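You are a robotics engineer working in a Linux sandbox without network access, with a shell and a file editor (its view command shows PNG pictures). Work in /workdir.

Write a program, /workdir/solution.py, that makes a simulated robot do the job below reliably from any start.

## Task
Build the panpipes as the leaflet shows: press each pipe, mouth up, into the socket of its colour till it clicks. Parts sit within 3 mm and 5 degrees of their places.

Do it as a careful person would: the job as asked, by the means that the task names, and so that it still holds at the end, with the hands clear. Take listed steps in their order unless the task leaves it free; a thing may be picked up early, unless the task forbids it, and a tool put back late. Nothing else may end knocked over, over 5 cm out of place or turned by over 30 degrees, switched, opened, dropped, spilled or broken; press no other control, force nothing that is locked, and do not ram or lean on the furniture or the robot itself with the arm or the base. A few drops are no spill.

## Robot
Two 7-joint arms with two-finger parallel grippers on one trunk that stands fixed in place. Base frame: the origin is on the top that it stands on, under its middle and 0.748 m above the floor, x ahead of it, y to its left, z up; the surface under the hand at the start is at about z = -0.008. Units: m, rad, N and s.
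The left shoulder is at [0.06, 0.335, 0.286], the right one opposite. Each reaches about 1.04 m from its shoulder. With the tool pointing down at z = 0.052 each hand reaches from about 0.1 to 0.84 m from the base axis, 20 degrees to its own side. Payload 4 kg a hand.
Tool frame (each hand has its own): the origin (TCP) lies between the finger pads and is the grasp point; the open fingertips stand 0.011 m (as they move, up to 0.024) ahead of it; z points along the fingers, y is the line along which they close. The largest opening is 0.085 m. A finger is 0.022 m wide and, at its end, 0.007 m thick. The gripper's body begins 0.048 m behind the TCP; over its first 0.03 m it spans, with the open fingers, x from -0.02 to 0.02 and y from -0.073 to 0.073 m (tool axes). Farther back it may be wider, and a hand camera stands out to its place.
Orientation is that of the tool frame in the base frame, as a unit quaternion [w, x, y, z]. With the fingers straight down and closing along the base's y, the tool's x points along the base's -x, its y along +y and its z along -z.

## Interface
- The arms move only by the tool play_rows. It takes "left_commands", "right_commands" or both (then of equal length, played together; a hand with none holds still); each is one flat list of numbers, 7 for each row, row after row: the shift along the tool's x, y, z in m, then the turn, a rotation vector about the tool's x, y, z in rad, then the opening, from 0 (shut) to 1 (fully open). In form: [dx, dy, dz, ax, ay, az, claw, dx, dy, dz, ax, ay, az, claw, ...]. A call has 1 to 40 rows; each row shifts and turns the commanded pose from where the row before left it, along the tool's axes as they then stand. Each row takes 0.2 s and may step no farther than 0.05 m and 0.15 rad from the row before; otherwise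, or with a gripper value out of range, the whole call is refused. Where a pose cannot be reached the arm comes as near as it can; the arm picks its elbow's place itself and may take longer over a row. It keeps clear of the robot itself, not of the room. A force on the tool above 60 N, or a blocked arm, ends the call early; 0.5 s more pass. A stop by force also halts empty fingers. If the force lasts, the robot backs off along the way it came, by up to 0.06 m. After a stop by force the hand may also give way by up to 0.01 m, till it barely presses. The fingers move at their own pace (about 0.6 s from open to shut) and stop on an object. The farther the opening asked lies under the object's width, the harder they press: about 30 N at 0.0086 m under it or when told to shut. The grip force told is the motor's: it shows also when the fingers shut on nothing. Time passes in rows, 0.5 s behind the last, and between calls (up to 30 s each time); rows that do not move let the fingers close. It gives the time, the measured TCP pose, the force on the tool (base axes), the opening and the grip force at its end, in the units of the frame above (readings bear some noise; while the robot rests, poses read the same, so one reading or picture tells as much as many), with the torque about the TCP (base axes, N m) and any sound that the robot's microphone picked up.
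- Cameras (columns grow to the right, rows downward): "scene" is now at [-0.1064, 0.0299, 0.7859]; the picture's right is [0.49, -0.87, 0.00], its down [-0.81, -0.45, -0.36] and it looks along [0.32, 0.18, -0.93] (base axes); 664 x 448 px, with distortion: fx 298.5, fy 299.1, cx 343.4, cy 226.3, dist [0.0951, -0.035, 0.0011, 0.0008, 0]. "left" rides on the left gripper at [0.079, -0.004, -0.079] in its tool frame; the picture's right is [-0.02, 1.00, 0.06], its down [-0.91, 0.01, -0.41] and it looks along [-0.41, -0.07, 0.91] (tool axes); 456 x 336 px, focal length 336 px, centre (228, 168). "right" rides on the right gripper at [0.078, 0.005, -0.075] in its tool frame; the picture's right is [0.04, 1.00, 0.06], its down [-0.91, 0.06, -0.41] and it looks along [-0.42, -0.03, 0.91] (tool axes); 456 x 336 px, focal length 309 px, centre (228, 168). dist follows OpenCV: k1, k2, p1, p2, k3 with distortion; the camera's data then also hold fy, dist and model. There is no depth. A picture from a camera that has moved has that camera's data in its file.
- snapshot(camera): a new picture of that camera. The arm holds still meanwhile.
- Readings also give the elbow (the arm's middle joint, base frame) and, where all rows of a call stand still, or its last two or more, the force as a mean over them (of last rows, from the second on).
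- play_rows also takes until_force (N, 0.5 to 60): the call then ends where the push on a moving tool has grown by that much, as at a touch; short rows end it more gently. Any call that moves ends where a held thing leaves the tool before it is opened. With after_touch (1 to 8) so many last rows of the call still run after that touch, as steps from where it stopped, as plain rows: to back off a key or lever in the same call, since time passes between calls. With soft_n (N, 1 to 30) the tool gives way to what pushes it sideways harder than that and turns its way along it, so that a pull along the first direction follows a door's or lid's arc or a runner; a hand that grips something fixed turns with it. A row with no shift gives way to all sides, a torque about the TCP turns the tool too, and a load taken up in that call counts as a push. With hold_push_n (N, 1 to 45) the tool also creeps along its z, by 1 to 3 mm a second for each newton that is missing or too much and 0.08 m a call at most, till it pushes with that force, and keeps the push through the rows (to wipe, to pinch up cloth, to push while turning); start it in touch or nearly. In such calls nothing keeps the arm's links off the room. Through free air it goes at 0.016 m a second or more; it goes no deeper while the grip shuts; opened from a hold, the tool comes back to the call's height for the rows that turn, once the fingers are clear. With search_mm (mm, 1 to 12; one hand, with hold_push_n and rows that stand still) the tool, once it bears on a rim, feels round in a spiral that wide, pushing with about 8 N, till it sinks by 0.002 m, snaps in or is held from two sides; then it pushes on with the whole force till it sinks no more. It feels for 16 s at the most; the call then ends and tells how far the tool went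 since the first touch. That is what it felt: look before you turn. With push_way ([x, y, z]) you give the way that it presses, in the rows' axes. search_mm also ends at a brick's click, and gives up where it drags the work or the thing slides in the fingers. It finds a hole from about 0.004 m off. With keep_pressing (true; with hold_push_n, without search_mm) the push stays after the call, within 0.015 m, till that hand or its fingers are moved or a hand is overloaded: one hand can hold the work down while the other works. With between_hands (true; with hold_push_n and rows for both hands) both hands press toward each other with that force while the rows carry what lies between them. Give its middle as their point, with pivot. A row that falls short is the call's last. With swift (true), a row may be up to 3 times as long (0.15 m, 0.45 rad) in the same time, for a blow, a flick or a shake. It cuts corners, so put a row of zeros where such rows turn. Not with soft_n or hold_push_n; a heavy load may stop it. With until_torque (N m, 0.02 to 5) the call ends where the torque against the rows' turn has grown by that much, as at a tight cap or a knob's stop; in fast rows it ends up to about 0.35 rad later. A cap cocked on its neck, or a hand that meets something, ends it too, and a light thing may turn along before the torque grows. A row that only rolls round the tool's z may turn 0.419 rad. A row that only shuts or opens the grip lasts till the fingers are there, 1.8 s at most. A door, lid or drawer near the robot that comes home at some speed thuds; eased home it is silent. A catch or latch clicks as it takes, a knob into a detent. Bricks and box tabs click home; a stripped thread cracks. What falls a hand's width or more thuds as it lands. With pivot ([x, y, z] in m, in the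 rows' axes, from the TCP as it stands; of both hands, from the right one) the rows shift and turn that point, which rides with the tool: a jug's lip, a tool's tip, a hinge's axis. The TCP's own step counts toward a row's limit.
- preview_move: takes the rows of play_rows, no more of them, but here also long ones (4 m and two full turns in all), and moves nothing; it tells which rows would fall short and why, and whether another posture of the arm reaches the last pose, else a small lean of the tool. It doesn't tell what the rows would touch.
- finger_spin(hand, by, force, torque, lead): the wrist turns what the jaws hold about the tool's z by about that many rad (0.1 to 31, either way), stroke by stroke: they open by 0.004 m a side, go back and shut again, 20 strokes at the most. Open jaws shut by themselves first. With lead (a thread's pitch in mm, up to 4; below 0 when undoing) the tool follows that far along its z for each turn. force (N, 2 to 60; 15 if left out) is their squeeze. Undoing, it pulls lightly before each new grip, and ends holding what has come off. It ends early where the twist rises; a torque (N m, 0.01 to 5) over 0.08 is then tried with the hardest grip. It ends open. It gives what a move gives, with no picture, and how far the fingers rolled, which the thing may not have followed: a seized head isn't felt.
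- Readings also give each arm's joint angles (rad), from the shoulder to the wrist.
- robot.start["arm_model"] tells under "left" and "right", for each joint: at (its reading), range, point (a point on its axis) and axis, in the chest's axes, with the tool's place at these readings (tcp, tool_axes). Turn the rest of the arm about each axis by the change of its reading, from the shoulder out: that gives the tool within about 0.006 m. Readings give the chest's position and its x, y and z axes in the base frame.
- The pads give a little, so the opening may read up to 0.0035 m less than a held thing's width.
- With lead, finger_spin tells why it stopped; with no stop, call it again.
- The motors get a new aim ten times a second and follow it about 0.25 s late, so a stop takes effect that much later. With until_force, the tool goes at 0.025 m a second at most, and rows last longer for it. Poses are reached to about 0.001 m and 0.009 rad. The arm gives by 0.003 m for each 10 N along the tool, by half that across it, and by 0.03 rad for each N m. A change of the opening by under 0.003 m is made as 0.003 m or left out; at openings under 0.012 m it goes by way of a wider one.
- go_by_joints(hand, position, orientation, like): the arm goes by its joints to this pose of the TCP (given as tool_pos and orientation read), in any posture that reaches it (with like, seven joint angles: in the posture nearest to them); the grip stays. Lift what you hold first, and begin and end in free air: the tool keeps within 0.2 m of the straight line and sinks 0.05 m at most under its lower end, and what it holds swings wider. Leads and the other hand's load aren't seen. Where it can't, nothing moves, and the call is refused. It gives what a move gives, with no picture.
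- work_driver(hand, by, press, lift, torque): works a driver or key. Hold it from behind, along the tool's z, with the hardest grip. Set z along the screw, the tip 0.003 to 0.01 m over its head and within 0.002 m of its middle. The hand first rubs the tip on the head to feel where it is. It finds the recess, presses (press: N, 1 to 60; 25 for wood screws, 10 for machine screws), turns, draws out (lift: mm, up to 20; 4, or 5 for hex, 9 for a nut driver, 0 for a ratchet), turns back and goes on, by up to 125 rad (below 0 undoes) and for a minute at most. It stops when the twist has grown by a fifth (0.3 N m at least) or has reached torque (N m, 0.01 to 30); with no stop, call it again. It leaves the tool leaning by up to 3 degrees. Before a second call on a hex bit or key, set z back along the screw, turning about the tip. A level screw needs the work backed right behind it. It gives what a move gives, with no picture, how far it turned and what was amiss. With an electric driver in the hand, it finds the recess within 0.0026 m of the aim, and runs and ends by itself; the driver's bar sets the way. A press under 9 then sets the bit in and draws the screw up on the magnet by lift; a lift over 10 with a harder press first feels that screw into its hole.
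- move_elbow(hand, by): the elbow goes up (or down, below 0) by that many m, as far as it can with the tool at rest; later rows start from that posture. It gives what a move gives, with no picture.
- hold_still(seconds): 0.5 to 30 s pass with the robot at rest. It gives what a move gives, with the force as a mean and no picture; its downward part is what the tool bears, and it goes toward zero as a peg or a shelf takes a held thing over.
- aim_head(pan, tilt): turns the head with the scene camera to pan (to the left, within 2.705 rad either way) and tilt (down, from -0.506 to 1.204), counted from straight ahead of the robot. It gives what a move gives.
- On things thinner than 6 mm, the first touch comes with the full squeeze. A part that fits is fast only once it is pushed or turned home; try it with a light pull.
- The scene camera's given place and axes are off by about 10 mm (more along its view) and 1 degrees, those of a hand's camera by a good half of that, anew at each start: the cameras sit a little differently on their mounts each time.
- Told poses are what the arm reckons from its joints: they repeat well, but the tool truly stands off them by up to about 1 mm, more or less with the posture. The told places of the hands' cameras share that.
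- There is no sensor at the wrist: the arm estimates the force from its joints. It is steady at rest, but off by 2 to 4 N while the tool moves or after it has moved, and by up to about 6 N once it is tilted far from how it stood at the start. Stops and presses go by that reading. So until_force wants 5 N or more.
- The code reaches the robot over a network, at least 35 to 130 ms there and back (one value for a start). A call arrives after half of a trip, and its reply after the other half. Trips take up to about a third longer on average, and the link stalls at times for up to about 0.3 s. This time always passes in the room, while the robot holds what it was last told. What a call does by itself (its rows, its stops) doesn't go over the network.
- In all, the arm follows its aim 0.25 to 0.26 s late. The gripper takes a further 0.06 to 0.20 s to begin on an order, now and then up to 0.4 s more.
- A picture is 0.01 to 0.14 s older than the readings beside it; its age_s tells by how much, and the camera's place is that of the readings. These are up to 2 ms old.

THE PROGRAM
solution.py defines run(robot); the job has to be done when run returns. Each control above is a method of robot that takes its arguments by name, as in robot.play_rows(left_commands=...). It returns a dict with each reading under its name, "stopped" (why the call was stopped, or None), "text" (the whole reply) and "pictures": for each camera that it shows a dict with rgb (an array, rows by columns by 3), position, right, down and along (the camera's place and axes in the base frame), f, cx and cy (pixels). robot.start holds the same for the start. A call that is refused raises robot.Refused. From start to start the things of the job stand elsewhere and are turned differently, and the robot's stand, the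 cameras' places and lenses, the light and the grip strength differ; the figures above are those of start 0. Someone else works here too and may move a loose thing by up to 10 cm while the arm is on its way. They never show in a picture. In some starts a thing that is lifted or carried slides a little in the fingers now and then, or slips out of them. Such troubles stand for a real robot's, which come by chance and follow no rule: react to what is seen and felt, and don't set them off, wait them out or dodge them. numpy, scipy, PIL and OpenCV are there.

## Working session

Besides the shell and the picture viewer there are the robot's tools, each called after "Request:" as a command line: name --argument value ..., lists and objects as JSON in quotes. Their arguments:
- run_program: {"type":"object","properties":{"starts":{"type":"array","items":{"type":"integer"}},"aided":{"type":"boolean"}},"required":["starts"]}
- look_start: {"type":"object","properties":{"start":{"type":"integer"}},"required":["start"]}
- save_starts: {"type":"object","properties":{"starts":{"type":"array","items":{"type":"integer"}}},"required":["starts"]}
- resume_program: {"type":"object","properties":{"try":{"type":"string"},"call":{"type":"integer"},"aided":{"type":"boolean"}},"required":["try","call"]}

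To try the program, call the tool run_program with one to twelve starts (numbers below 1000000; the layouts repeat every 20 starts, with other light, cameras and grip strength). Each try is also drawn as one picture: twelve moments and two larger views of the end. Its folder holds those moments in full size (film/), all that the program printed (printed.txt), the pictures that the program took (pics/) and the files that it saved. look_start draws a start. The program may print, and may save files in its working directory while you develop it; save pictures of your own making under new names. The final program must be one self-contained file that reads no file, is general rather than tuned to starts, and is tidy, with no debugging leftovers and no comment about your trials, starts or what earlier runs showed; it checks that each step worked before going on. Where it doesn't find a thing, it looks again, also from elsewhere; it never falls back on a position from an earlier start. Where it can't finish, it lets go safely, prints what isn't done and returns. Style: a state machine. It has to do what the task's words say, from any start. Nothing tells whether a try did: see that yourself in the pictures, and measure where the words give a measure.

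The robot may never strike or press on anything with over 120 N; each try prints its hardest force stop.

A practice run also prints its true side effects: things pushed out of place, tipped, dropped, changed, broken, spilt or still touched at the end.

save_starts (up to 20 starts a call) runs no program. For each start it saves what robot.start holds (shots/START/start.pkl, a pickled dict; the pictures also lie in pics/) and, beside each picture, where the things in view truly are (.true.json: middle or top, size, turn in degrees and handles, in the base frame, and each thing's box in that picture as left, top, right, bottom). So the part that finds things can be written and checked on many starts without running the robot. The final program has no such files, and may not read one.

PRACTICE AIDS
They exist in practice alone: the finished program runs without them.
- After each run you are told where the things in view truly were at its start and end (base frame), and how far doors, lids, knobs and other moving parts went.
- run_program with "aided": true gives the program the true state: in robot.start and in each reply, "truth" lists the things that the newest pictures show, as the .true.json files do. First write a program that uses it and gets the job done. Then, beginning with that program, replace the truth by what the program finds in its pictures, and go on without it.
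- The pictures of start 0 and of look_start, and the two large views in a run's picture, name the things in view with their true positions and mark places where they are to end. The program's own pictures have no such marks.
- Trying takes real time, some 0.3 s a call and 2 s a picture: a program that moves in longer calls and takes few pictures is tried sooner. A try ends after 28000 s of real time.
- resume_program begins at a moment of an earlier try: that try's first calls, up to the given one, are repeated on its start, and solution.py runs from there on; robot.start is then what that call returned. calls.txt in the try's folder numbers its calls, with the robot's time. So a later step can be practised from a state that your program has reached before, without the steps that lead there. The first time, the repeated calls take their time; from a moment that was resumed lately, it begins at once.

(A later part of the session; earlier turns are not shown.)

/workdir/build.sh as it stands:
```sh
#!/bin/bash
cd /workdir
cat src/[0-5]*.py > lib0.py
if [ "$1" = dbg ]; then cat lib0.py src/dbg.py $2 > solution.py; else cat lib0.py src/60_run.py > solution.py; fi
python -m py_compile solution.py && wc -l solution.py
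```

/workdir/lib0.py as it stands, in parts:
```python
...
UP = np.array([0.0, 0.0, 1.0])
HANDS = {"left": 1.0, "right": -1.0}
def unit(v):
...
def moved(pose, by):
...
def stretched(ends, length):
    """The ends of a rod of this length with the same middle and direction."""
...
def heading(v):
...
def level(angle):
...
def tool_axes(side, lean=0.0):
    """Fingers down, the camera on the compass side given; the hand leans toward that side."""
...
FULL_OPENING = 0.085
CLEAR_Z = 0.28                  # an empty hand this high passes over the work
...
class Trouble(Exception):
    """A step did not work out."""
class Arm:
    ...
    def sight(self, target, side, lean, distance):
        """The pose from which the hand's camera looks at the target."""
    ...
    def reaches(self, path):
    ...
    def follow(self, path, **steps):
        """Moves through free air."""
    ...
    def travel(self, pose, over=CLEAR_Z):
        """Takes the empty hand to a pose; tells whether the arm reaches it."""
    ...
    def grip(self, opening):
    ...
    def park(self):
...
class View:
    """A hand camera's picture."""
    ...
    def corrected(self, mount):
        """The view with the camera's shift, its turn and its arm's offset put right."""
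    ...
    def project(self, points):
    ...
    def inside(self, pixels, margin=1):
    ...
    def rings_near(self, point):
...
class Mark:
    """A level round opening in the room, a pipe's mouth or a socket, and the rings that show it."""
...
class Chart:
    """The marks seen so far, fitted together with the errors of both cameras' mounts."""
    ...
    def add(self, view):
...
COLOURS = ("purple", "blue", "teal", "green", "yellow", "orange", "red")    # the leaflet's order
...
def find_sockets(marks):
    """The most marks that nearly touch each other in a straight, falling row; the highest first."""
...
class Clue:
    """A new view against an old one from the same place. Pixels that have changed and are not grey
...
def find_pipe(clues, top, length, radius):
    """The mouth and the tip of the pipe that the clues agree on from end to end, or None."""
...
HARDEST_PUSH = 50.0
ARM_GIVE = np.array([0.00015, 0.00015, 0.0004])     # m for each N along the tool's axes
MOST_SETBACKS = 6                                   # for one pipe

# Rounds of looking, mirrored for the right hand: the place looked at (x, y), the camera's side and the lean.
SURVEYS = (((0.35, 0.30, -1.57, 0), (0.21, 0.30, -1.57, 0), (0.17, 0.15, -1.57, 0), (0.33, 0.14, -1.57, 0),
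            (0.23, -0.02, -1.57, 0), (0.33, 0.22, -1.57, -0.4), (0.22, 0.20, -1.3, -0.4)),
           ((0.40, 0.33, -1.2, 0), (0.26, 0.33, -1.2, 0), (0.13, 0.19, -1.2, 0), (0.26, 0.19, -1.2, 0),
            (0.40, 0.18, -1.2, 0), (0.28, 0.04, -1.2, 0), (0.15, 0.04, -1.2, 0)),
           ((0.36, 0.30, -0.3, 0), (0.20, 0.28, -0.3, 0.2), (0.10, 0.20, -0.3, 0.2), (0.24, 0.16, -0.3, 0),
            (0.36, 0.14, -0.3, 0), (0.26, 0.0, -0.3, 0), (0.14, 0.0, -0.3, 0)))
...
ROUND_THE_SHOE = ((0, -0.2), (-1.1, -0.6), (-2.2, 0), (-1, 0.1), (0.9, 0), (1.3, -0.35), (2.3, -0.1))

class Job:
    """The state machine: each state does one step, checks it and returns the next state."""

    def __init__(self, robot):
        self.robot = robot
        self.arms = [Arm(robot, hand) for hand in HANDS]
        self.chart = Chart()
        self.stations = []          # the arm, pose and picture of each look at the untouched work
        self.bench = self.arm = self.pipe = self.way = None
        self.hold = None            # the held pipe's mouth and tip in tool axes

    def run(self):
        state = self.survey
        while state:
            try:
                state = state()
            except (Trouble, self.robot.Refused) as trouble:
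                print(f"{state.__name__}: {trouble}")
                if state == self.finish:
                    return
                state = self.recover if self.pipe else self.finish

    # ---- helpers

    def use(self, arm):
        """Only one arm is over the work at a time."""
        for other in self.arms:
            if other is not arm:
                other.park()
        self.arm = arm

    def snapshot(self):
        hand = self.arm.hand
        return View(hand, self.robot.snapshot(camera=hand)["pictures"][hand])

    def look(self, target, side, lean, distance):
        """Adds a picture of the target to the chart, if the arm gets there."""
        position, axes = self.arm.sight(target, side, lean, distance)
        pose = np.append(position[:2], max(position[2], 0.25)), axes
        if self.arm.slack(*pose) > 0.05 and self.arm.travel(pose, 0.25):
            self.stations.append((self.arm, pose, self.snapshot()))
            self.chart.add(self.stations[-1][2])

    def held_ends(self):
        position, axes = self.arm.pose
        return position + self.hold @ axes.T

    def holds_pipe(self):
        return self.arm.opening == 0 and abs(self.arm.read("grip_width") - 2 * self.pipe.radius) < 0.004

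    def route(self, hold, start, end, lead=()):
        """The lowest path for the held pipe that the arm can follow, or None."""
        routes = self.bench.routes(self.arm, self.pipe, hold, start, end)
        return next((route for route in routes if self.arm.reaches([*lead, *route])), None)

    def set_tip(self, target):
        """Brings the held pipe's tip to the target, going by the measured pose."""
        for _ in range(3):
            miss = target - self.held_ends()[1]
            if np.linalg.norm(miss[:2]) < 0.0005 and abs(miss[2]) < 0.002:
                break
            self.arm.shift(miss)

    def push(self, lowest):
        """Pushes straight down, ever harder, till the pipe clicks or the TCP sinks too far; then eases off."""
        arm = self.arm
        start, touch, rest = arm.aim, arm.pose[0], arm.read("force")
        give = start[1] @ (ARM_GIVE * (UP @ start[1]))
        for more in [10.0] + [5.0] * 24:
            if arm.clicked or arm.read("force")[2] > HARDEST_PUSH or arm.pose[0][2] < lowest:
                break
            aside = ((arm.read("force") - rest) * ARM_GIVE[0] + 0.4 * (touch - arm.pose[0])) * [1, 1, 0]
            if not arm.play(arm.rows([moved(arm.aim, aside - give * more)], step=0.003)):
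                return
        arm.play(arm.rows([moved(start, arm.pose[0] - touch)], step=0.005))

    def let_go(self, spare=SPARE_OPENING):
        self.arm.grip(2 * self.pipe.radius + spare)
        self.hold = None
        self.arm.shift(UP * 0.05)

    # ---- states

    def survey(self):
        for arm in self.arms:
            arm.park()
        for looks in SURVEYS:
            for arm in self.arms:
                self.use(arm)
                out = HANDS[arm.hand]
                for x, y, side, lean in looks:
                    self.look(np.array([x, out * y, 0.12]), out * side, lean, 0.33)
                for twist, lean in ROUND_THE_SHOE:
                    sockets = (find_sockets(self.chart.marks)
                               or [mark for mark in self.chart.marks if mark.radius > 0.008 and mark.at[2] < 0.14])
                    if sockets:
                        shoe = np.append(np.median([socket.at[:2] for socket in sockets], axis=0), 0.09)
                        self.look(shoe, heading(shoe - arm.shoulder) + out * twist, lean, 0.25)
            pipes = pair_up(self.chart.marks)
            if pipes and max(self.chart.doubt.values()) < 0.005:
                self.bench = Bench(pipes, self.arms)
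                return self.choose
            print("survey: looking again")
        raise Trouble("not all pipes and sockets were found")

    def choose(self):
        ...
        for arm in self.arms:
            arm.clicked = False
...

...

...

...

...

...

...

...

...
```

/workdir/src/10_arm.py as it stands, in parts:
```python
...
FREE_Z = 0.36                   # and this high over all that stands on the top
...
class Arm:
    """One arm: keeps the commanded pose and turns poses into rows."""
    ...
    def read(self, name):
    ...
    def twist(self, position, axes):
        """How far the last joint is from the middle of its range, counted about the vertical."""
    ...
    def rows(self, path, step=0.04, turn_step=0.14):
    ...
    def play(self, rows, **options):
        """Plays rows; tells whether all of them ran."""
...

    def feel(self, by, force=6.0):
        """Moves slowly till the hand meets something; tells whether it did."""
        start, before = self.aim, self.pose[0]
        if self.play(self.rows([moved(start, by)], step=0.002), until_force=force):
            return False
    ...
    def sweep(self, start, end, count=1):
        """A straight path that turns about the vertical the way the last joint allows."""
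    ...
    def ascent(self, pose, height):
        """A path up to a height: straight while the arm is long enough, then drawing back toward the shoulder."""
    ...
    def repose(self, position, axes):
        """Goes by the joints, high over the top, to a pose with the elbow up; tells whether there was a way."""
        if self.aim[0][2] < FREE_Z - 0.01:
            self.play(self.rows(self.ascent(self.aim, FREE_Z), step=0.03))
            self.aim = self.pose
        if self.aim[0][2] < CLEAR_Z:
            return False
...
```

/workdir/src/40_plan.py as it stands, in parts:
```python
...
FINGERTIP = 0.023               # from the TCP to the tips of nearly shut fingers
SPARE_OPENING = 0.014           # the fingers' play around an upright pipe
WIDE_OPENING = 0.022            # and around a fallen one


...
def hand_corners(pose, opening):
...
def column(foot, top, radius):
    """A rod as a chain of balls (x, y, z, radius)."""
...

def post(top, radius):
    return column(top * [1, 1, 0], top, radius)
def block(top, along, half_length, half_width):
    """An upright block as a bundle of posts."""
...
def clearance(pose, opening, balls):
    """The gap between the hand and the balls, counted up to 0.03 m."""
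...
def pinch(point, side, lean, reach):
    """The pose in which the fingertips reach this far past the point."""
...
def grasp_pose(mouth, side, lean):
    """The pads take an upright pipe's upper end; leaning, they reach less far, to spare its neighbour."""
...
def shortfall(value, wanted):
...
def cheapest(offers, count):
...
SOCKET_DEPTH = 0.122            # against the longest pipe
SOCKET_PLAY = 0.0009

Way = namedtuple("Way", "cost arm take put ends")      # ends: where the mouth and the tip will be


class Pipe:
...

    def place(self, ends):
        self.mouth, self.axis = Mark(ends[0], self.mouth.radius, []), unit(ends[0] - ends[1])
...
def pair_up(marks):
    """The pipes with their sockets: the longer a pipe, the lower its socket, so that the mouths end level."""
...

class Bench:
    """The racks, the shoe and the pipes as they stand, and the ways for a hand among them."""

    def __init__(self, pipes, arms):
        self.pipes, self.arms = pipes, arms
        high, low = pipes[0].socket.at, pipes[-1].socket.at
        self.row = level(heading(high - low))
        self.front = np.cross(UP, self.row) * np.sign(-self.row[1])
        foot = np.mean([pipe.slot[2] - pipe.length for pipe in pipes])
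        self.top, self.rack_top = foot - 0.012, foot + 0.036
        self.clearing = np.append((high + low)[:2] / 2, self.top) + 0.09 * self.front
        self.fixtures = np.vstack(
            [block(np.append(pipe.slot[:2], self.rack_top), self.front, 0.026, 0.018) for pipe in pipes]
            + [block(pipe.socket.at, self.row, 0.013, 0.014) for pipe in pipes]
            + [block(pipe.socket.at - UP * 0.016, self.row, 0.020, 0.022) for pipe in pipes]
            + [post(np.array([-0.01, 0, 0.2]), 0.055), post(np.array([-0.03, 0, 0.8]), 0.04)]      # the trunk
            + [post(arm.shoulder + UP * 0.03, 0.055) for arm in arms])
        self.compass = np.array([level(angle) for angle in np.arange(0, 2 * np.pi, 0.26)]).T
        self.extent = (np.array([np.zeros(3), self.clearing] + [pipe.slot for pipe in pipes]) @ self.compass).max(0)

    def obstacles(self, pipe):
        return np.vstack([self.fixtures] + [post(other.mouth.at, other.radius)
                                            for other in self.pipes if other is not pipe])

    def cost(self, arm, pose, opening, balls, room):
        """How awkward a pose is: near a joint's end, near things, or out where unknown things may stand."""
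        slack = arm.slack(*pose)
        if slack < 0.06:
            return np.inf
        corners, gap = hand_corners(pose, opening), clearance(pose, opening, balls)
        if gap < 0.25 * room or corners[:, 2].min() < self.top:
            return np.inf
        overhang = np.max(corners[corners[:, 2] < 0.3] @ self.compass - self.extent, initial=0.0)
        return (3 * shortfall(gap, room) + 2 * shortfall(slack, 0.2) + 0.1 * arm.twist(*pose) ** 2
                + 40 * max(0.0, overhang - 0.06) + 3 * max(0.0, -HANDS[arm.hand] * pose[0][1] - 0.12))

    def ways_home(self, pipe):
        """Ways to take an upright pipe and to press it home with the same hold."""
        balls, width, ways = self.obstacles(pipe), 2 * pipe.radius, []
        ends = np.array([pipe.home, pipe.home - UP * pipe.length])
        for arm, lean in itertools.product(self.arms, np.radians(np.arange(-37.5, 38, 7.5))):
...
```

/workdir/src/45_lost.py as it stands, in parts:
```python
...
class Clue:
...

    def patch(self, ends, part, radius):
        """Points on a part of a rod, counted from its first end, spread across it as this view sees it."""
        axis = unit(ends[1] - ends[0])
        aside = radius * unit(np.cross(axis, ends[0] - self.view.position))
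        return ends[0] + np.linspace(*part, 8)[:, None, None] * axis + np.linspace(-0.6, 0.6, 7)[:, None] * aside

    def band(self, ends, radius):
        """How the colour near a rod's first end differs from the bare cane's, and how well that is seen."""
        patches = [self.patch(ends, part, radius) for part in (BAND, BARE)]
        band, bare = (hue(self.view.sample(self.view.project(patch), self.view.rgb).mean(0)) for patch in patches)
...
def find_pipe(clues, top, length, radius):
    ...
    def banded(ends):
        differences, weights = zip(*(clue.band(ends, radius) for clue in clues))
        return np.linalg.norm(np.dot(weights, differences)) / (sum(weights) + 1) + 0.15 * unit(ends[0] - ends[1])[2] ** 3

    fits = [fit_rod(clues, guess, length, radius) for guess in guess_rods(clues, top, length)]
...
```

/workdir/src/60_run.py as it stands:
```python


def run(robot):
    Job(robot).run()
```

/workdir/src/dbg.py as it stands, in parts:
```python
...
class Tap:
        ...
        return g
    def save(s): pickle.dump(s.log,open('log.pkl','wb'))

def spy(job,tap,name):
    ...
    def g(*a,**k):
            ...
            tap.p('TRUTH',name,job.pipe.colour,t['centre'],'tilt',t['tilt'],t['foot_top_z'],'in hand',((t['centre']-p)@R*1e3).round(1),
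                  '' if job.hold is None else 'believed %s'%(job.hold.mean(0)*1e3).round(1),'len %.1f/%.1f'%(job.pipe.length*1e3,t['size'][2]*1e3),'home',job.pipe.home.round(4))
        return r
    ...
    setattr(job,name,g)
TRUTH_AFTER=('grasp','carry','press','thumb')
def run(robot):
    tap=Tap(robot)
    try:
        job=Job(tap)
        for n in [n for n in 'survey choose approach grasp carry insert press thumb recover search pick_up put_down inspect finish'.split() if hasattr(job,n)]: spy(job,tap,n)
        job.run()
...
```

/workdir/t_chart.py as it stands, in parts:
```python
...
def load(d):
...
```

```bash
cd /workdir; python - <<'E'
p='src/45_lost.py'; s=open(p).read()
a=s.index('    def patch(self'); b=s.index('    def band(self')
s=s[:a]+'''    def patch(self, ends, part, radius):
        """Points on the near side of a part of a rod, counted from its first end."""
        axis = unit(ends[1] - ends[0])
        aside = unit(np.cross(axis, self.view.position - ends[0]))
        angles = np.linspace(-0.65, 0.65, 7)[:, None]
        arc = radius * (np.sin(angles) * aside + np.cos(angles) * np.cross(aside, axis))
        return ends[0] + np.linspace(*part, 8)[:, None, None] * axis + arc

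'''+s[b:]
s=s.replace('''        return np.linalg.norm(np.dot(weights, differences)) / (sum(weights) + 1) + 0.15 * unit(ends[0] - ends[1])[2] ** 3
''','''        upright = unit(ends[0] - ends[1])[2] ** 3
        return np.linalg.norm(np.dot(weights, differences)) / (sum(weights) + 1) + 0.04 * upright
''')
open(p,'w').write(s)

p='src/10_arm.py'; s=open(p).read()
s=s.replace('''    def feel(self, by, force=6.0):''','''    def rise(self, height):
        """Goes up to a height, or as near to it as the arm can."""
        if self.aim[0][2] < height - 0.01:
            self.play(self.rows(self.ascent(self.aim, height), step=0.025))
            self.aim = self.pose

    def feel(self, by, force=6.0, step=0.002):''').replace("step=0.002), until_force=force)","step=step), until_force=force)")
s=s.replace('''        if self.aim[0][2] < FREE_Z - 0.01:
            self.play(self.rows(self.ascent(self.aim, FREE_Z), step=0.03))
            self.aim = self.pose
''','''        self.rise(FREE_Z)
''')
open(p,'w').write(s)

p='src/40_plan.py'; s=open(p).read()
s=s.replace('''SPARE_OPENING = 0.014           # the fingers' play around an upright pipe
WIDE_OPENING = 0.022            # and around a fallen one
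''','''SPARE_OPENING = 0.014           # the open fingers' play around a pipe
MOST_LEAN = 0.95
''')
s=s.replace('''def post(top, radius):''','''def open_fingers(position, axes):
    return np.vstack([column(position + axes @ [0, 1.15 * y, -0.06], position + axes @ [0, y, 0.008], 0.011)
                      for y in (-0.047, 0.047)])


def post(top, radius):''')
s=s.replace('''Way = namedtuple("Way", "cost arm take put ends")      # ends: where the mouth and the tip will be''','''Way = namedtuple("Way", "cost arm take put")''')
a=s.index('class Bench:')
s=s[:a]+'''class Bench:
    """The racks, the shoe and the pipes as they stand, and the ways for a hand among them."""

    def __init__(self, pipes, arms):
        self.pipes, self.arms = pipes, arms
        high, low = pipes[0].socket.at, pipes[-1].socket.at
        self.row = level(heading(high - low))
        self.front = np.cross(UP, self.row) * np.sign(-self.row[1])
        foot = np.mean([pipe.slot[2] - pipe.length for pipe in pipes])
        self.top, self.rack_top = foot - 0.0125, foot + 0.036
        self.clearing = np.append((high + low)[:2] / 2, self.top) + 0.105 * self.front      # short of the leaflet
        self.fixtures = np.vstack(
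            [block(np.append(pipe.slot[:2], self.rack_top), self.front, 0.026, 0.018) for pipe in pipes]
            + [block(pipe.socket.at, self.row, 0.013, 0.014) for pipe in pipes]
            + [block(pipe.socket.at - UP * 0.016, self.row, 0.020, 0.022) for pipe in pipes]
            + [post(np.array([-0.01, 0, 0.2]), 0.055), post(np.array([-0.03, 0, 0.8]), 0.04)]      # the trunk
            + [post(arm.shoulder + UP * 0.03, 0.055) for arm in arms])
        self.compass = np.array([level(angle) for angle in np.arange(0, 2 * np.pi, 0.26)]).T
        self.extent = (np.array([np.zeros(3), self.clearing] + [pipe.slot for pipe in pipes]) @ self.compass).max(0)

    def obstacles(self, pipe):
        return np.vstack([self.fixtures] + [column(*other.ends, other.radius)
                                            for other in self.pipes if other is not pipe])

    def changes(self, pipe):
        """Where pipes are known to have gone or come since the survey."""
        rods = [(pipe.upright(pipe.slot), pipe.radius)]
        for other in self.pipes:
            if other is not pipe and np.linalg.norm(other.mouth.at - other.slot) > 0.01:
                rods += [(other.upright(other.slot), other.radius), (other.ends, other.radius)]
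        return np.vstack([column(*ends, radius) for ends, radius in rods])

    def overhang(self, corners):
        """How far the hand stands out of the work, at heights where other things may be."""
        return np.max(corners[corners[:, 2] < 0.3] @ self.compass - self.extent, initial=0.0)

    def cost(self, arm, pose, opening, balls, room):
        """How awkward a pose is: near a joint's end, near things, or out where unknown things may stand."""
        slack = arm.slack(*pose)
        if slack < 0.06:
            return np.inf
        gap = clearance(pose, opening, balls)
        if gap < 0.25 * room:
            return np.inf
        return (3 * shortfall(gap, room) + 2 * shortfall(slack, 0.2) + 0.1 * arm.twist(*pose) ** 2
                + 40 * max(0.0, self.overhang(hand_corners(pose, opening)) - 0.06)
                + 3 * max(0.0, -HANDS[arm.hand] * pose[0][1] - 0.12))

    def ways_home(self, pipe):
        """Ways to take an upright pipe and to press it home with the same hold."""
        balls, width, ways = self.obstacles(pipe), 2 * pipe.radius, []
        for arm, lean in itertools.product(self.arms, np.radians(np.arange(-37.5, 38, 7.5))):
            takes = [grasp_pose(pipe.mouth.at, side, lean) for side in np.radians(np.arange(0, 360, 10))]
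            puts = [grasp_pose(pipe.home, heading(self.row) + side, lean) for side in (0, np.pi)]
            takes = cheapest([(self.cost(arm, pose, width + SPARE_OPENING, balls, 0.015), pose) for pose in takes], 1)
            puts = cheapest([(self.cost(arm, pose, width, balls, 0.004), pose) for pose in puts], 2)
            ways += [Way(cost + more + 2 * abs(lean), arm, take, put)
                     for (cost, take), (more, put) in itertools.product(takes, puts)]
        return cheapest(ways, 12)

    def ways_to_push(self, pipe):
        """Poses with the shut fingers' tips over the mouth of a pipe that stands in its socket."""
        balls = self.obstacles(pipe)
        poses = [pinch(pipe.home + UP * 0.008 - self.row * 0.001, heading(self.row) + side, 0.0, 0.0)
                 for side in np.arange(4) * np.pi / 2]
        return cheapest([(self.cost(arm, pose, 0.0, balls, 0.004) + 0.2 * (i % 2 == 0), arm, pose)
                         for arm in self.arms for i, pose in enumerate(poses)], 4)

    def routes(self, arm, pipe, hold, start, end):
        """Clear paths for a held pipe, the lowest first. They come up to the shoe from its front."""
        balls, width = self.obstacles(pipe), 2 * pipe.radius
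        lane = moved(end, self.front * max(0.0, (self.clearing - end[0]) @ self.front - 0.04))
        widest = max(0.11, *(self.overhang(hand_corners(pose, width)) for pose in (start, end)))

        def raised(pose, floor):
            return moved(pose, UP * max(0.0, floor - (pose[0] + hold @ pose[1].T)[:, 2].min()))

        def is_clear(pose):
            rod = column(*(pose[0] + hold @ pose[1].T), pipe.radius)[:, :3] - UP * SAG
            return ((cdist(rod, balls[:, :3]) - balls[:, 3]).min() > pipe.radius + 0.004
                    and rod[:, 2].min() > self.top + pipe.radius and clearance(pose, width, balls) > 0.008
                    and self.overhang(hand_corners(pose, width)) <= widest)

        for floor in np.arange(self.rack_top + SAG + 0.012, 0.33, 0.03):
            first, last = raised(start, floor), raised(lane, floor)
            if all(map(is_clear, arm.sweep(first, last, 30) + arm.sweep(last, raised(end, floor), 2)[:1])):
                yield [first] + arm.sweep(first, last) + [raised(end, floor), end]

    # ---- fallen pipes

    def settled(self, pipe, ends):
        """The ends made level, if the pipe lies on the bare top and not partly on a base plate."""
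        flat = np.column_stack([ends[:, :2], [self.top + pipe.radius] * 2])
        gap = (cdist(np.linspace(*flat, 20), self.fixtures[:, :3]) - self.fixtures[:, 3]).min()
        return flat if gap > 0.024 and abs(ends - flat).max() < 0.007 else ends

    def open_side(self, pipe, pose):
        """The level direction across the fingers in which there is more room."""
        balls = self.obstacles(pipe)

        def room(way):
            point = pose[0] + 0.04 * way
            gap = (np.linalg.norm(balls[:, :3] - point, axis=1) - balls[:, 3]).min()
            return min(gap, 0.04) - 0.1 * np.linalg.norm(point - self.clearing)

        return max(pose[1][:, 1], -pose[1][:, 1], key=room)

    def pinches(self, pipe, ends):
        """For each arm, side and lean the best place to pinch a pipe with these ends: cost, arm and pose."""
        balls, opening = np.vstack([self.obstacles(pipe), column(*ends, pipe.radius)]), 2 * pipe.radius + SPARE_OPENING
        axis = unit(ends[0] - ends[1])
        sides = heading(axis) + np.arange(0, 2 * np.pi, np.pi / 4 if abs(axis[2]) > UPRIGHT else np.pi)
        for arm, side, lean in itertools.product(self.arms, sides, np.radians([-50, -40, -20, 0, 20, 40, 50])):
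            offers = []
            for spot, shy in itertools.product(np.linspace(*stretched(ends, pipe.length - 0.024), 7), (0, 0.008)):
                pose = pinch(spot, side, lean, 0.01)
                pose = moved(pose, UP * max(0.0, self.top + 0.002 - hand_corners(pose, opening)[:, 2].min()))
                cost = self.cost(arm, moved(pose, UP * shy), opening, balls, 0.006)
                offers.append((cost + 500 * shy + 8 * np.linalg.norm(spot - ends.mean(0)) + abs(lean), arm, pose))
            yield from cheapest(offers, 1)

    def landings(self, arm, pipe, hold, places):
        """Poses that set a held pipe down on one of the places, each given as its cost and the pipe's ends there."""
        balls, offers = self.obstacles(pipe), []
        slant = np.arctan2(hold[0, 0] - hold[1, 0], hold[1, 2] - hold[0, 2])
        for cost, ends in places:
            axis = unit(ends[0] - ends[1])
            if axis[2] > UPRIGHT:
                sides, lean = np.radians(np.arange(0, 360, 20)), -slant
            else:
                sides, lean = [heading(axis * slant)], np.copysign(np.pi / 2, slant) - slant
            for axes in [tool_axes(side, lean) for side in sides if abs(lean) < MOST_LEAN]:
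                pose = ends[1] - axes @ hold[1], axes
                offers.append((cost + self.cost(arm, pose, 2 * pipe.radius + SPARE_OPENING, balls, 0.015), pose))
        return cheapest(offers, 3)

    def stands(self, pipe, cost=0.0):
        return [(cost + 4 * abs(shift), pipe.upright(self.clearing + shift * self.row + UP * pipe.length))
                for shift in (-0.05, 0.0, 0.05)]

    def ways_between(self, pipe, ends, places):
        return cheapest([Way(cost + more, arm, take, put) for cost, arm, take in self.pinches(pipe, ends)
                         for more, put in self.landings(arm, pipe, (ends - take[0]) @ take[1], places)[:2]], 12)

    def ways_to_clearing(self, pipe):
        """Ways to stand a fallen pipe up in the clearing, or to lay it there so that it can be stood up next.
        Only of a pipe that lay level is the slant in the fingers known well."""
        places = self.stands(pipe, 0.0 if pipe.axis[2] == 0 else 12.0)
        for shift, way in itertools.product((-0.04, 0.04), (self.row, -self.row)):
            bed = self.clearing + shift * self.row + UP * pipe.radius + np.outer([0.5, -0.5], way * pipe.length)
            places += [(2 + best.cost, bed) for best in self.ways_between(pipe, bed, self.stands(pipe))[:1]]
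        return self.ways_between(pipe, pipe.ends, places)
'''
s=s.replace('''SOCKET_PLAY = 0.0009
''','''SOCKET_PLAY = 0.0009
UPRIGHT = np.cos(0.07)
SAG = 0.02                      # how far a carried pipe may slide down unnoticed
''')
s=s.replace('''    def place(self, ends):''','''    def upright(self, mouth):
        return np.array([mouth, mouth - UP * self.length])

    def place(self, ends):''')
open(p,'w').write(s)
E
./build.sh dbg
cat > t_ways.py <<'E'
import pickle,sys,time,numpy as np,lib0 as L
np.set_printoptions(suppress=True,precision=3,linewidth=200)
class R_: pass
def bench_of(d):
    start,R=pickle.load(open(d+'/rounds.pkl','rb')); rb=R_(); rb.start=start
    arms=[L.Arm(rb,h) for h in L.HANDS]
    return L.Bench(L.pair_up([L.Mark(a,r,[]) for a,r in R[0]['marks']]),arms)
def stage(bench,i):
    for j,p in enumerate(bench.pipes): p.place(p.upright(p.home if j<i else p.slot))
    return bench.pipes[i]
def desc(pose): return '%s s%4.0f l%3.0f'%(pose[0],np.degrees(L.heading(pose[1][:,0])),np.degrees(-np.arcsin(pose[1][2,0])))
if __name__=='__main__':
    E=pickle.load(open(sys.argv[1],'rb')); B={}
    for (d,k),(i,ends) in E.items():
        b=B.setdefault(d,None) or bench_of(d); B[d]=b; pipe=stage(b,i); pipe.place(b.settled(pipe,ends)); t0=time.time()
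        ways=b.ways_home(pipe) if pipe.axis[2]>L.UPRIGHT else b.ways_to_clearing(pipe)
        o=''
        if ways:
            w=ways[0]; hold=(pipe.ends-w.take[0])@w.take[1]; e=w.put[0]+hold@w.put[1].T
            r=next(b.routes(w.arm,pipe,hold,w.take,L.moved(w.put,L.UP*0.05)),None)
            o='%.1f %s %s -> %s %s route z %s'%(w.cost,w.arm.hand[0],desc(w.take),desc(w.put),'STAND' if e[0,2]-e[1,2]>0.05 else 'lay',r and r[0][0][2].round(2))
        print(d[-2:],k,'z %.2f'%pipe.axis[2],len(ways),o,'%.0fs'%(time.time()-t0),flush=True)
E
export OMP_NUM_THREADS=1; time (python t_ways.py /tmp/ends_5.pkl > /tmp/a.txt 2>&1 &  python t_ways.py /tmp/ends_9.pkl > /tmp/b.txt 2>&1; wait); cat /tmp/a.txt /tmp/b.txt | sed 's/  */ /g'
```

```text
1212 solution.py
t5 1 z 0.00 12 4.0 r [ 0.304 -0.035 0.022] s 45 l -0 -> [ 0.319 -0.045 0.022] s 100 l -0 lay route z 0.09 3s
t5 2 z 0.00 12 4.3 r [0.326 0.131 0.024] s-170 l 20 -> [0.301 0.063 0.024] s 100 l 20 lay route z 0.1 4s
t5 3 z -0.09 8 5.4 r [ 0.284 -0.066 0.024] s 126 l-20 -> [ 0.315 -0.017 0.018] s -80 l-15 lay route z 0.19 3s
t5 4 z 1.00 12 0.0 l [0.214 0.11 0.137] s -60 l -0 -> [ 0.205 -0.002 0.196] s -80 l -0 STAND route z 0.21 0s
t5 5 z 0.00 12 4.1 r [0.393 0.042 0.023] s -71 l-40 -> [0.311 0.002 0.137] s -80 l 50 STAND route z 0.09 3s
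t5 6 z 1.00 12 0.2 l [0.197 0.044 0.201] s -80 l -0 -> [0.198 0.043 0.196] s -80 l -0 STAND route z 0.26 0s
t8 1 z 0.00 12 4.0 r [ 0.321 -0.031 0.016] s 29 l -0 -> [0.346 0.005 0.016] s 85 l -0 lay route z 0.09 3s
t8 2 z 0.00 12 6.0 l [0.457 0.107 0.017] s -90 l-40 -> [0.352 0.087 0.011] s-100 l 50 STAND route z 0.09 2s
t8 3 z -0.02 12 4.1 l [0.319 0.198 0.018] s -36 l 20 -> [0.354 0.092 0.016] s -95 l 19 lay route z 0.09 3s
t8 4 z 0.00 12 2.2 r [0.39 0.069 0.017] s -96 l-40 -> [0.349 0.024 0.047] s 80 l 50 STAND route z 0.21 3s
t8 5 z -0.06 12 4.4 r [0.33 0.066 0.018] s 63 l 20 -> [0.353 0.081 0.016] s 85 l 17 lay route z 0.09 3s
t8 6 z 1.00 12 0.1 l [0.373 0.212 0.148] s -50 l -0 -> [0.252 0.127 0.174] s -95 l -0 STAND route z 0.23 0s
t9 1 z 0.00 12 5.1 l [ 0.375 -0.03 0.014] s-166 l -0 -> [0.334 0.012 0.014] s -77 l -0 lay route z 0.09 3s
t9 3 z 0.00 12 5.8 l [ 0.401 -0.101 0.014] s-168 l -0 -> [0.334 0.012 0.014] s -77 l -0 lay route z 0.12 3s
t9 4 z -0.05 12 3.9 r [0.239 0.155 0.018] s 103 l -0 -> [0.317 0.091 0.01 ] s 103 l 3 lay route z 0.09 3s
t9 5 z 0.00 12 4.1 l [0.052 0.136 0.016] s -61 l 20 -> [0.335 0.008 0.016] s -77 l 20 lay route z 0.24 3s
t9 6 z 0.00 12 4.7 r [0.118 0.163 0.014] s 12 l -0 -> [0.332 0.022 0.014] s 103 l -0 lay route z 0.24 3s
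13 1 z 0.26 7 7.1 l [ 0.206 -0.013 0.028] s -83 l -0 -> [0.285 0.186 0.02 ] s 97 l-15 lay route z 0.16 2s
13 2 z 0.01 0 2s
13 3 z -0.22 11 5.1 r [0.131 0.238 0.025] s 2 l -0 -> [0.288 0.154 0.032] s 97 l 13 lay route z 0.14 2s
13 4 z 0.00 12 6.5 r [0.391 0.132 0.025] s 94 l-50 -> [0.287 0.154 0.04 ] s 100 l 40 STAND route z 0.1 3s
13 5 z 0.00 12 5.8 l [0.369 0.187 0.026] s 91 l 40 -> [0.287 0.171 0.082] s 100 l-50 STAND route z 0.1 2s
13 6 z -0.31 12 6.0 r [0.062 0.194 0.035] s -4 l -0 -> [0.291 0.135 0.022] s 97 l 18 lay route z 0.25 2s
real	0m30.132s
user	0m55.222s
sys	0m3.288s
```

```bash
cd /workdir; python - <<'E'
p='src/40_plan.py'; s=open(p).read()
a=s.index('    def open_side(self'); b=s.index('    def pinches(self')
s=s[:a]+'''    def open_side(self, pipe):
        """The level direction across a lying pipe in which there is more room."""
        balls = self.obstacles(pipe)

        def room(way):
            points = np.linspace(*pipe.ends, 5) + 0.03 * way
            gaps = (cdist(points, balls[:, :3]) - balls[:, 3]).min(1)
            return np.mean(np.minimum(gaps, 0.05) - 0.2 * np.linalg.norm(points - self.clearing, axis=1))

        return max((level(heading(pipe.axis) + side) for side in (np.pi / 2, -np.pi / 2)), key=room)

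    def ways_to_roll(self, pipe, away):
        """Poses with the shut fingers' tips on top of a lying pipe, the hand leaning to the open side."""
        balls, offers = self.obstacles(pipe), []
        spots = np.linspace(*stretched(pipe.ends, pipe.length - 0.03), 5)
        for arm, spot, facing, lean in itertools.product(self.arms, spots, (1, -1), (0, 0.15, 0.3, 0.45)):
            pose = pinch(spot, heading(facing * away), facing * lean, -pipe.radius)
            cost = self.cost(arm, pose, 0.0, balls, 0.008) + 2 * lean + 10 * np.linalg.norm(spot - spots.mean(0))
            offers.append((cost, arm, pose))
        return cheapest(offers, 12)

'''+s[b:]
open(p,'w').write(s)

p='src/50_job.py'; s=open(p).read()
a=s.index('class Job:')
s=s[:a]+'''class Job:
    """The state machine: each state does one step, checks it and returns the next state."""

    def __init__(self, robot):
        self.robot = robot
        self.arms = [Arm(robot, hand) for hand in HANDS]
        self.chart = Chart()
        self.stations = []          # the arm, pose and view of each look at the untouched work
        self.bench = self.arm = self.pipe = self.way = None
        self.hold = None            # the held pipe's mouth and tip in tool axes

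    def run(self):
        state = self.survey
        while state:
            try:
                state = state()
            except (Trouble, self.robot.Refused) as trouble:
                print(f"{state.__name__}{f' ({self.pipe.colour})' if self.pipe else ''}: {trouble}")
                state = None if state == self.finish else self.recover if self.pipe else self.finish

    # ---- helpers

    def use(self, arm, opening):
        """Only one arm is over the work at a time."""
        for other in self.arms:
            if other is not arm:
                other.park()
        if opening > arm.opening + 0.005:
            arm.rise(LOOK_Z)
        self.arm, arm.opening = arm, opening

    def snapshot(self):
        hand = self.arm.hand
        return View(hand, self.robot.snapshot(camera=hand)["pictures"][hand])

    def look(self, target, side, lean, distance):
        """A view of the target, or None if the arm does not get there."""
        position, axes = self.arm.sight(target, side, lean, distance)
        pose = np.append(position[:2], max(position[2], LOOK_Z)), axes
        return self.snapshot() if self.arm.slack(*pose) > 0.05 and self.arm.travel(pose, LOOK_Z) else None

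    def note(self, view):
        if view:
            self.stations.append((self.arm, self.arm.aim, view))
            self.chart.add(view)

    def locate(self, mouth, views):
        return self.chart.locate(mouth, [ring for view in views for ring in view.rings_near(mouth.at)])

    def held_ends(self):
        position, axes = self.arm.pose
        return position + self.hold @ axes.T

    def holds_pipe(self):
        return self.arm.opening == 0 and abs(self.arm.read("grip_width") - 2 * self.pipe.radius) < 0.004

    def route(self, hold, start, end, lead=()):
        """The lowest path for the held pipe to just over the end that the arm can follow, or None."""
        routes = self.bench.routes(self.arm, self.pipe, hold, start, moved(end, UP * (SAG + 0.012)))
        return next((route for route in routes if self.arm.reaches([*lead, *route])), None)

    def hovers(self, way, pose, rise=0.0):
        """Takes the open hand to a pose over the pipe; tells whether the whole way works from there."""
        self.use(way.arm, 2 * self.pipe.radius + SPARE_OPENING)
        hold = (self.pipe.ends - way.take[0]) @ way.take[1]
        return self.arm.travel(pose) and self.route(hold, way.take, moved(way.put, UP * rise), [way.take])

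    def sinks_to(self, pose):
        """Feels its way down where unseen things may stand; tells whether the hand got there."""
        if self.arm.feel(pose[0] - self.arm.pose[0], 8, step=0.005):
            return False
        self.arm.follow([pose])
        return True

    def seize(self):
        self.arm.grip(0)
        if not self.holds_pipe():
            raise Trouble("the fingers missed the pipe")
        position, axes = self.arm.pose
        self.hold = (self.pipe.ends - position) @ axes * [1, 0, 1]

    def convey(self, route):
        self.arm.follow(route, step=0.014, turn_step=0.12)
        if not self.holds_pipe():
            raise Trouble("the pipe slipped out of the fingers")

    def set_tip(self, target):
        """Brings the held pipe's tip to the target, going by the measured pose."""
        for _ in range(3):
            miss = target - self.held_ends()[1]
            if np.linalg.norm(miss[:2]) < 0.0005 and abs(miss[2]) < 0.002:
                break
            self.arm.shift(miss)

    def push(self, lowest):
        """Pushes straight down, ever harder, till the pipe clicks or the TCP sinks too far; then eases off."""
        arm = self.arm
        start, touch, rest = arm.aim, arm.pose[0], arm.read("force")
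        give = start[1] @ (ARM_GIVE * (UP @ start[1]))
        for more in [10.0] + [5.0] * 24:
            if arm.clicked or arm.read("force")[2] > HARDEST_PUSH or arm.pose[0][2] < lowest:
                break
            aside = ((arm.read("force") - rest) * ARM_GIVE[0] + 0.4 * (touch - arm.pose[0])) * [1, 1, 0]
            if not arm.play(arm.rows([moved(arm.aim, aside - give * more)], step=0.003)):
                return
        arm.play(arm.rows([moved(start, arm.pose[0] - touch)], step=0.005))

    def let_go(self):
        if self.hold is not None:
            self.pipe.place(self.held_ends())
        self.hold = None
        self.arm.grip(2 * self.pipe.radius + SPARE_OPENING)
        self.arm.rise(self.arm.aim[0][2] + 0.05, step=0.012)

    # ---- states of the plain job

    def survey(self):
        for arm in self.arms:
            arm.park()
        for looks in SURVEYS:
            for arm in self.arms:
                self.use(arm, FULL_OPENING)
                out = HANDS[arm.hand]
                for x, y, side, lean in looks:
                    self.note(self.look(np.array([x, out * y, 0.12]), out * side, lean, 0.33))
                for twist, lean in ROUND_THE_SHOE:
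                    sockets = (find_sockets(self.chart.marks)
                               or [mark for mark in self.chart.marks if mark.radius > 0.008 and mark.at[2] < 0.14])
                    if sockets:
                        shoe = np.append(np.median([socket.at[:2] for socket in sockets], axis=0), 0.09)
                        self.note(self.look(shoe, heading(shoe - arm.shoulder) + out * twist, lean, 0.25))
            pipes = pair_up(self.chart.marks)
            if pipes and max(self.chart.doubt.values()) < 0.005:
                self.bench = Bench(pipes, self.arms)
                return self.choose
            print("survey: looking again")
        raise Trouble("not all pipes and sockets were found")

    def choose(self):
        waiting = [pipe for pipe in self.bench.pipes if not pipe.seated and pipe.setbacks <= MOST_SETBACKS]
        self.pipe = waiting[0] if waiting else None
        return self.approach if waiting else self.inspect

    def approach(self):
        pipe = self.pipe
        for way in self.bench.ways_home(pipe):
            if self.hovers(way, moved(way.take, UP * 0.05), pipe.depth):
                mouth = self.locate(pipe.mouth, [self.snapshot()])
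                if not mouth:
                    raise Trouble("the pipe is not seen in its place")
                self.way = way._replace(take=moved(way.take, mouth.at - pipe.mouth.at))
                pipe.mouth = mouth
                return self.grasp
        return self.pick_up

    def grasp(self):
        arm = self.arm
        arm.follow([moved(self.way.take, UP * 0.038)], step=0.01)
        if arm.feel(self.way.take[0] - arm.pose[0], 8):
            raise Trouble("the fingers met something on their way down")
        self.seize()
        return self.carry

    def carry(self):
        axes = self.way.put[1]
        route = self.route(self.hold, self.arm.aim, (self.pipe.socket.at - axes @ self.hold[1], axes))
        if not route:
            raise Trouble("there is no way to the socket")
        self.convey(route)
        return self.insert

    def insert(self):
        arm, pipe = self.arm, self.pipe
        arm.clicked = False
        over = pipe.socket.at + UP * 0.008
        if arm.feel(over - self.held_ends()[1], 8, step=0.004):
            raise Trouble("the pipe met the shoe too early")
        round_about = [0.0025 * level(heading(self.bench.row) + i * np.pi / 3) for i in (0, 3, 1, 4, 2, 5)]
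        for offset in [np.zeros(3)] + round_about:
            self.set_tip(over + offset)
            start = arm.aim
            arm.feel(-UP * (pipe.depth + 0.012))
            if self.held_ends()[1, 2] < pipe.socket.at[2] - 0.4 * pipe.depth:
                return self.press
            arm.follow([start], step=0.005)
        raise Trouble("the pipe does not find its socket")

    def press(self):
        arm, pipe = self.arm, self.pipe
        self.push(arm.pose[0][2] - (self.held_ends()[0, 2] - pipe.home[2]) - 0.003)
        self.let_go()
        pipe.place(pipe.upright(pipe.home))
        pipe.seated = arm.clicked
        return self.choose if pipe.seated else self.thumb

    def thumb(self):
        """Where the pads slide before the click, the shut fingers push on the mouth."""
        pipe = self.pipe
        for _, arm, pose in self.bench.ways_to_push(pipe):
            self.use(arm, 0.0)
            if arm.travel(moved(pose, UP * 0.02)):
                arm.clicked = False
                if not self.sinks_to(pose) or not arm.feel(pose[0] - UP * 0.018 - arm.pose[0]):
                    raise Trouble("the pipe is not felt in its socket")
                self.push(arm.pose[0][2] - 0.005)
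                arm.shift(UP * 0.03)
                pipe.seated = arm.clicked
                if pipe.seated:
                    pipe.place(pipe.upright(pipe.home))
                    return self.choose
        raise Trouble("the pipe does not click")

    def inspect(self):
        """Looks whether every pipe that has clicked stands where it should."""
        unsure = [pipe for pipe in self.bench.pipes if pipe.seated]
        middle, views = np.mean([pipe.home for pipe in self.bench.pipes], axis=0), []
        for arm in sorted(self.arms, key=lambda arm: arm is not self.arm):
            for twist, lean in ROUND_THE_SHOE:
                if not unsure:
                    return self.finish
                self.use(arm, FULL_OPENING)
                view = self.look(middle, heading(middle - arm.shoulder) + HANDS[arm.hand] * twist, lean, 0.25)
                views += [view] if view else []
                mouths = [self.locate(pipe.mouth, views) for pipe in unsure]
                unsure = [pipe for pipe, mouth in zip(unsure, mouths)
                          if not mouth or np.linalg.norm(mouth.at - pipe.home) > 0.004]
        if not unsure:
            return self.finish
        self.pipe = unsure[0]
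        self.pipe.seated = False
        raise Trouble("the pipe is not seen at home")

    def finish(self):
        done = [pipe.colour for pipe in self.bench.pipes if pipe.seated] if self.bench else []
        left = [colour for colour in COLOURS if colour not in done]
        print("Not pressed home: " + ", ".join(left) if left else "All pipes have clicked home.")
        for arm in self.arms:
            arm.rise(FREE_Z)
        for arm in self.arms:
            arm.park()

    # ---- states after a setback

    def recover(self):
        pipe = self.pipe
        pipe.setbacks += 1
        if pipe.setbacks > MOST_SETBACKS + 3:
            return self.finish
        if self.hold is None or not self.holds_pipe():
            self.let_go()
            return self.search
        landings = self.bench.landings(self.arm, pipe, self.hold, self.bench.stands(pipe))
        self.way = self.way._replace(put=landings[0][1] if landings and pipe.setbacks % 3 else self.way.take)
        return self.put_down

    def search(self):
        """Takes the survey's pictures again, first those that show where the pipe last was."""
        pipe, bench = self.pipe, self.bench
        if pipe.setbacks > MOST_SETBACKS:
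            return self.choose
        last, views, clues = np.append(pipe.ends.mean(0)[:2], bench.top), [], []
        for near in (True, False):
            for arm, pose, old in self.stations:
                if old.inside(old.project(last), 30) == near:
                    self.use(arm, FULL_OPENING)
                    if arm.travel(pose, LOOK_Z):
                        views.append(self.snapshot())
                        pair = (view.corrected(self.chart.mounts[arm.hand]) for view in (old, views[-1]))
                        obstacles = np.vstack([bench.obstacles(pipe), open_fingers(*arm.pose)])
                        clues.append(Clue(*pair, bench.top, bench.changes(pipe), obstacles))
            ends = find_pipe(clues, bench.top, pipe.length, pipe.radius) if clues else None
            pipe.place(pipe.upright(pipe.slot) if ends is None else bench.settled(pipe, ends))
            if np.linalg.norm(pipe.ends[1] - pipe.upright(pipe.home)[1]) < 0.01 and pipe.axis[2] > 0.98:
                return self.thumb
            mouth = self.locate(pipe.mouth, views) if pipe.axis[2] > UPRIGHT else None
            if mouth:
                pipe.mouth, pipe.axis = mouth, UP
                return self.approach
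            if ends is not None:
                return self.pick_up
        pipe.setbacks += MOST_SETBACKS // 2
        raise Trouble("the pipe is nowhere to be seen")

    def pick_up(self):
        pipe = self.pipe
        pipe.setbacks += 1
        for way in self.bench.ways_to_clearing(pipe):
            if self.hovers(way, way.arm.ascent(way.take, max(CLEAR_Z, way.take[0][2] + 0.05))[0]):
                arm, self.way = way.arm, way
                if not self.sinks_to(moved(way.take, UP * 0.035)):
                    break
                for _ in range(8):
                    arm.feel(UP * (way.take[0][2] - 0.007 - arm.pose[0][2]))
                    deep = arm.pose[0][2] < way.take[0][2]
                    arm.shift(UP * 0.002)
                    if deep:
                        self.seize()
                        return self.put_down
                    arm.feel(self.bench.open_side(pipe) * 0.005, 8)
                break
        return self.roll

    def roll(self):
        """Rolls a pipe that the fingers do not get round into the open, under their tips."""
        pipe, away = self.pipe, self.bench.open_side(self.pipe)
        self.arm.rise(CLEAR_Z)
        for _, arm, pose in self.bench.ways_to_roll(pipe, away) if abs(pipe.axis[2]) < 0.5 else []:
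            self.use(arm, 0.0)
            if arm.travel(arm.ascent(pose, CLEAR_Z)[0]) and arm.reaches([pose, moved(pose, away * 0.05)]):
                slope = abs(pose[1][2, 0] / pose[1][2, 2])
                for done in np.arange(3) * ROLL:
                    if self.sinks_to(moved(pose, away * done + UP * 0.01)) and arm.feel(-UP * 0.018):
                        arm.shift(-UP * 0.002)
                        arm.play(arm.rows([moved(arm.aim, (2 * away - UP * slope) * ROLL)], step=0.0015))
                        arm.shift(UP * 0.012, step=0.003)
                arm.rise(CLEAR_Z)
                return self.search
        raise Trouble("no hand gets at the pipe")

    def put_down(self):
        """Sets the held pipe down by touch: where it was planned or, with no way there, right below."""
        route = self.route(self.hold, self.arm.aim, self.way.put)
        if route:
            self.convey(route)
        self.arm.feel(UP * (self.bench.top - 0.02 - self.held_ends()[:, 2].min()))
        self.arm.shift(np.zeros(3))
        self.let_go()
        return self.search
'''
s=s.replace('''MOST_SETBACKS = 6                                   # for one pipe
''','''MOST_SETBACKS = 12                                  # for one pipe
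LOOK_Z = 0.26                                       # the lowest that the hand looks from
ROLL = 0.01                                         # how far one stroke of the fingertips rolls a pipe
''')
open(p,'w').write(s)
p='src/10_arm.py'; s=open(p).read()
s=s.replace("def rise(self, height):","def rise(self, height, step=0.025):").replace("self.ascent(self.aim, height), step=0.025)","self.ascent(self.aim, height), step=step)")
open(p,'w').write(s)
p='src/dbg.py'; s=open(p).read()
s=s.replace("search pick_up put_down","search pick_up roll put_down").replace("TRUTH_AFTER=('grasp','carry','press','thumb')","TRUTH_AFTER=('carry','search','pick_up','roll','put_down')")
s=s.replace("""'len %.1f/%.1f'%(job.pipe.length*1e3,t['size'][2]*1e3),'home',job.pipe.home.round(4))""","""'mid',job.pipe.ends.mean(0).round(3),'ax',job.pipe.axis.round(2),'yaw',t['yaw'])""")
s=s.replace("        job=Job(tap)\n","        job=Job(tap); harness(job,tap)\n").replace("def run(robot):","def harness(job,tap): pass\ndef run(robot):")
s=s.replace("def save(s): pickle.dump(s.log,open('log.pkl','wb'))","def save(s): pickle.dump(s.log[:700],open('log.pkl','wb'))")
open(p,'w').write(s)
E
cat > src/x_drop2.py <<'E'

def harness(job,tap):
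    """Drops some pipes on purpose."""
    rng=np.random.default_rng(int(abs(tap.start['left_tool_pos'][0])*1e4)+int(tap.start['pictures']['left']['f']*10)); victims=set(rng.choice(COLOURS,3,replace=False)); convey=job.convey
    def c(route):
        if job.pipe.colour not in victims: return convey(route)
        victims.remove(job.pipe.colour); arm=job.arm
        rows=arm.rows(route,step=0.014,turn_step=0.12); k=int(rng.uniform(0.2,1.0)*len(rows)); rows=rows[:k+2]
        for r in rows[k:]: r[6]=(2*job.pipe.radius+0.006)/FULL_OPENING
        arm.play(rows); raise Trouble('test drop')
    job.convey=c
E
./build.sh dbg; awk 'length>120' lib0.py
```

```text
1358 solution.py
```

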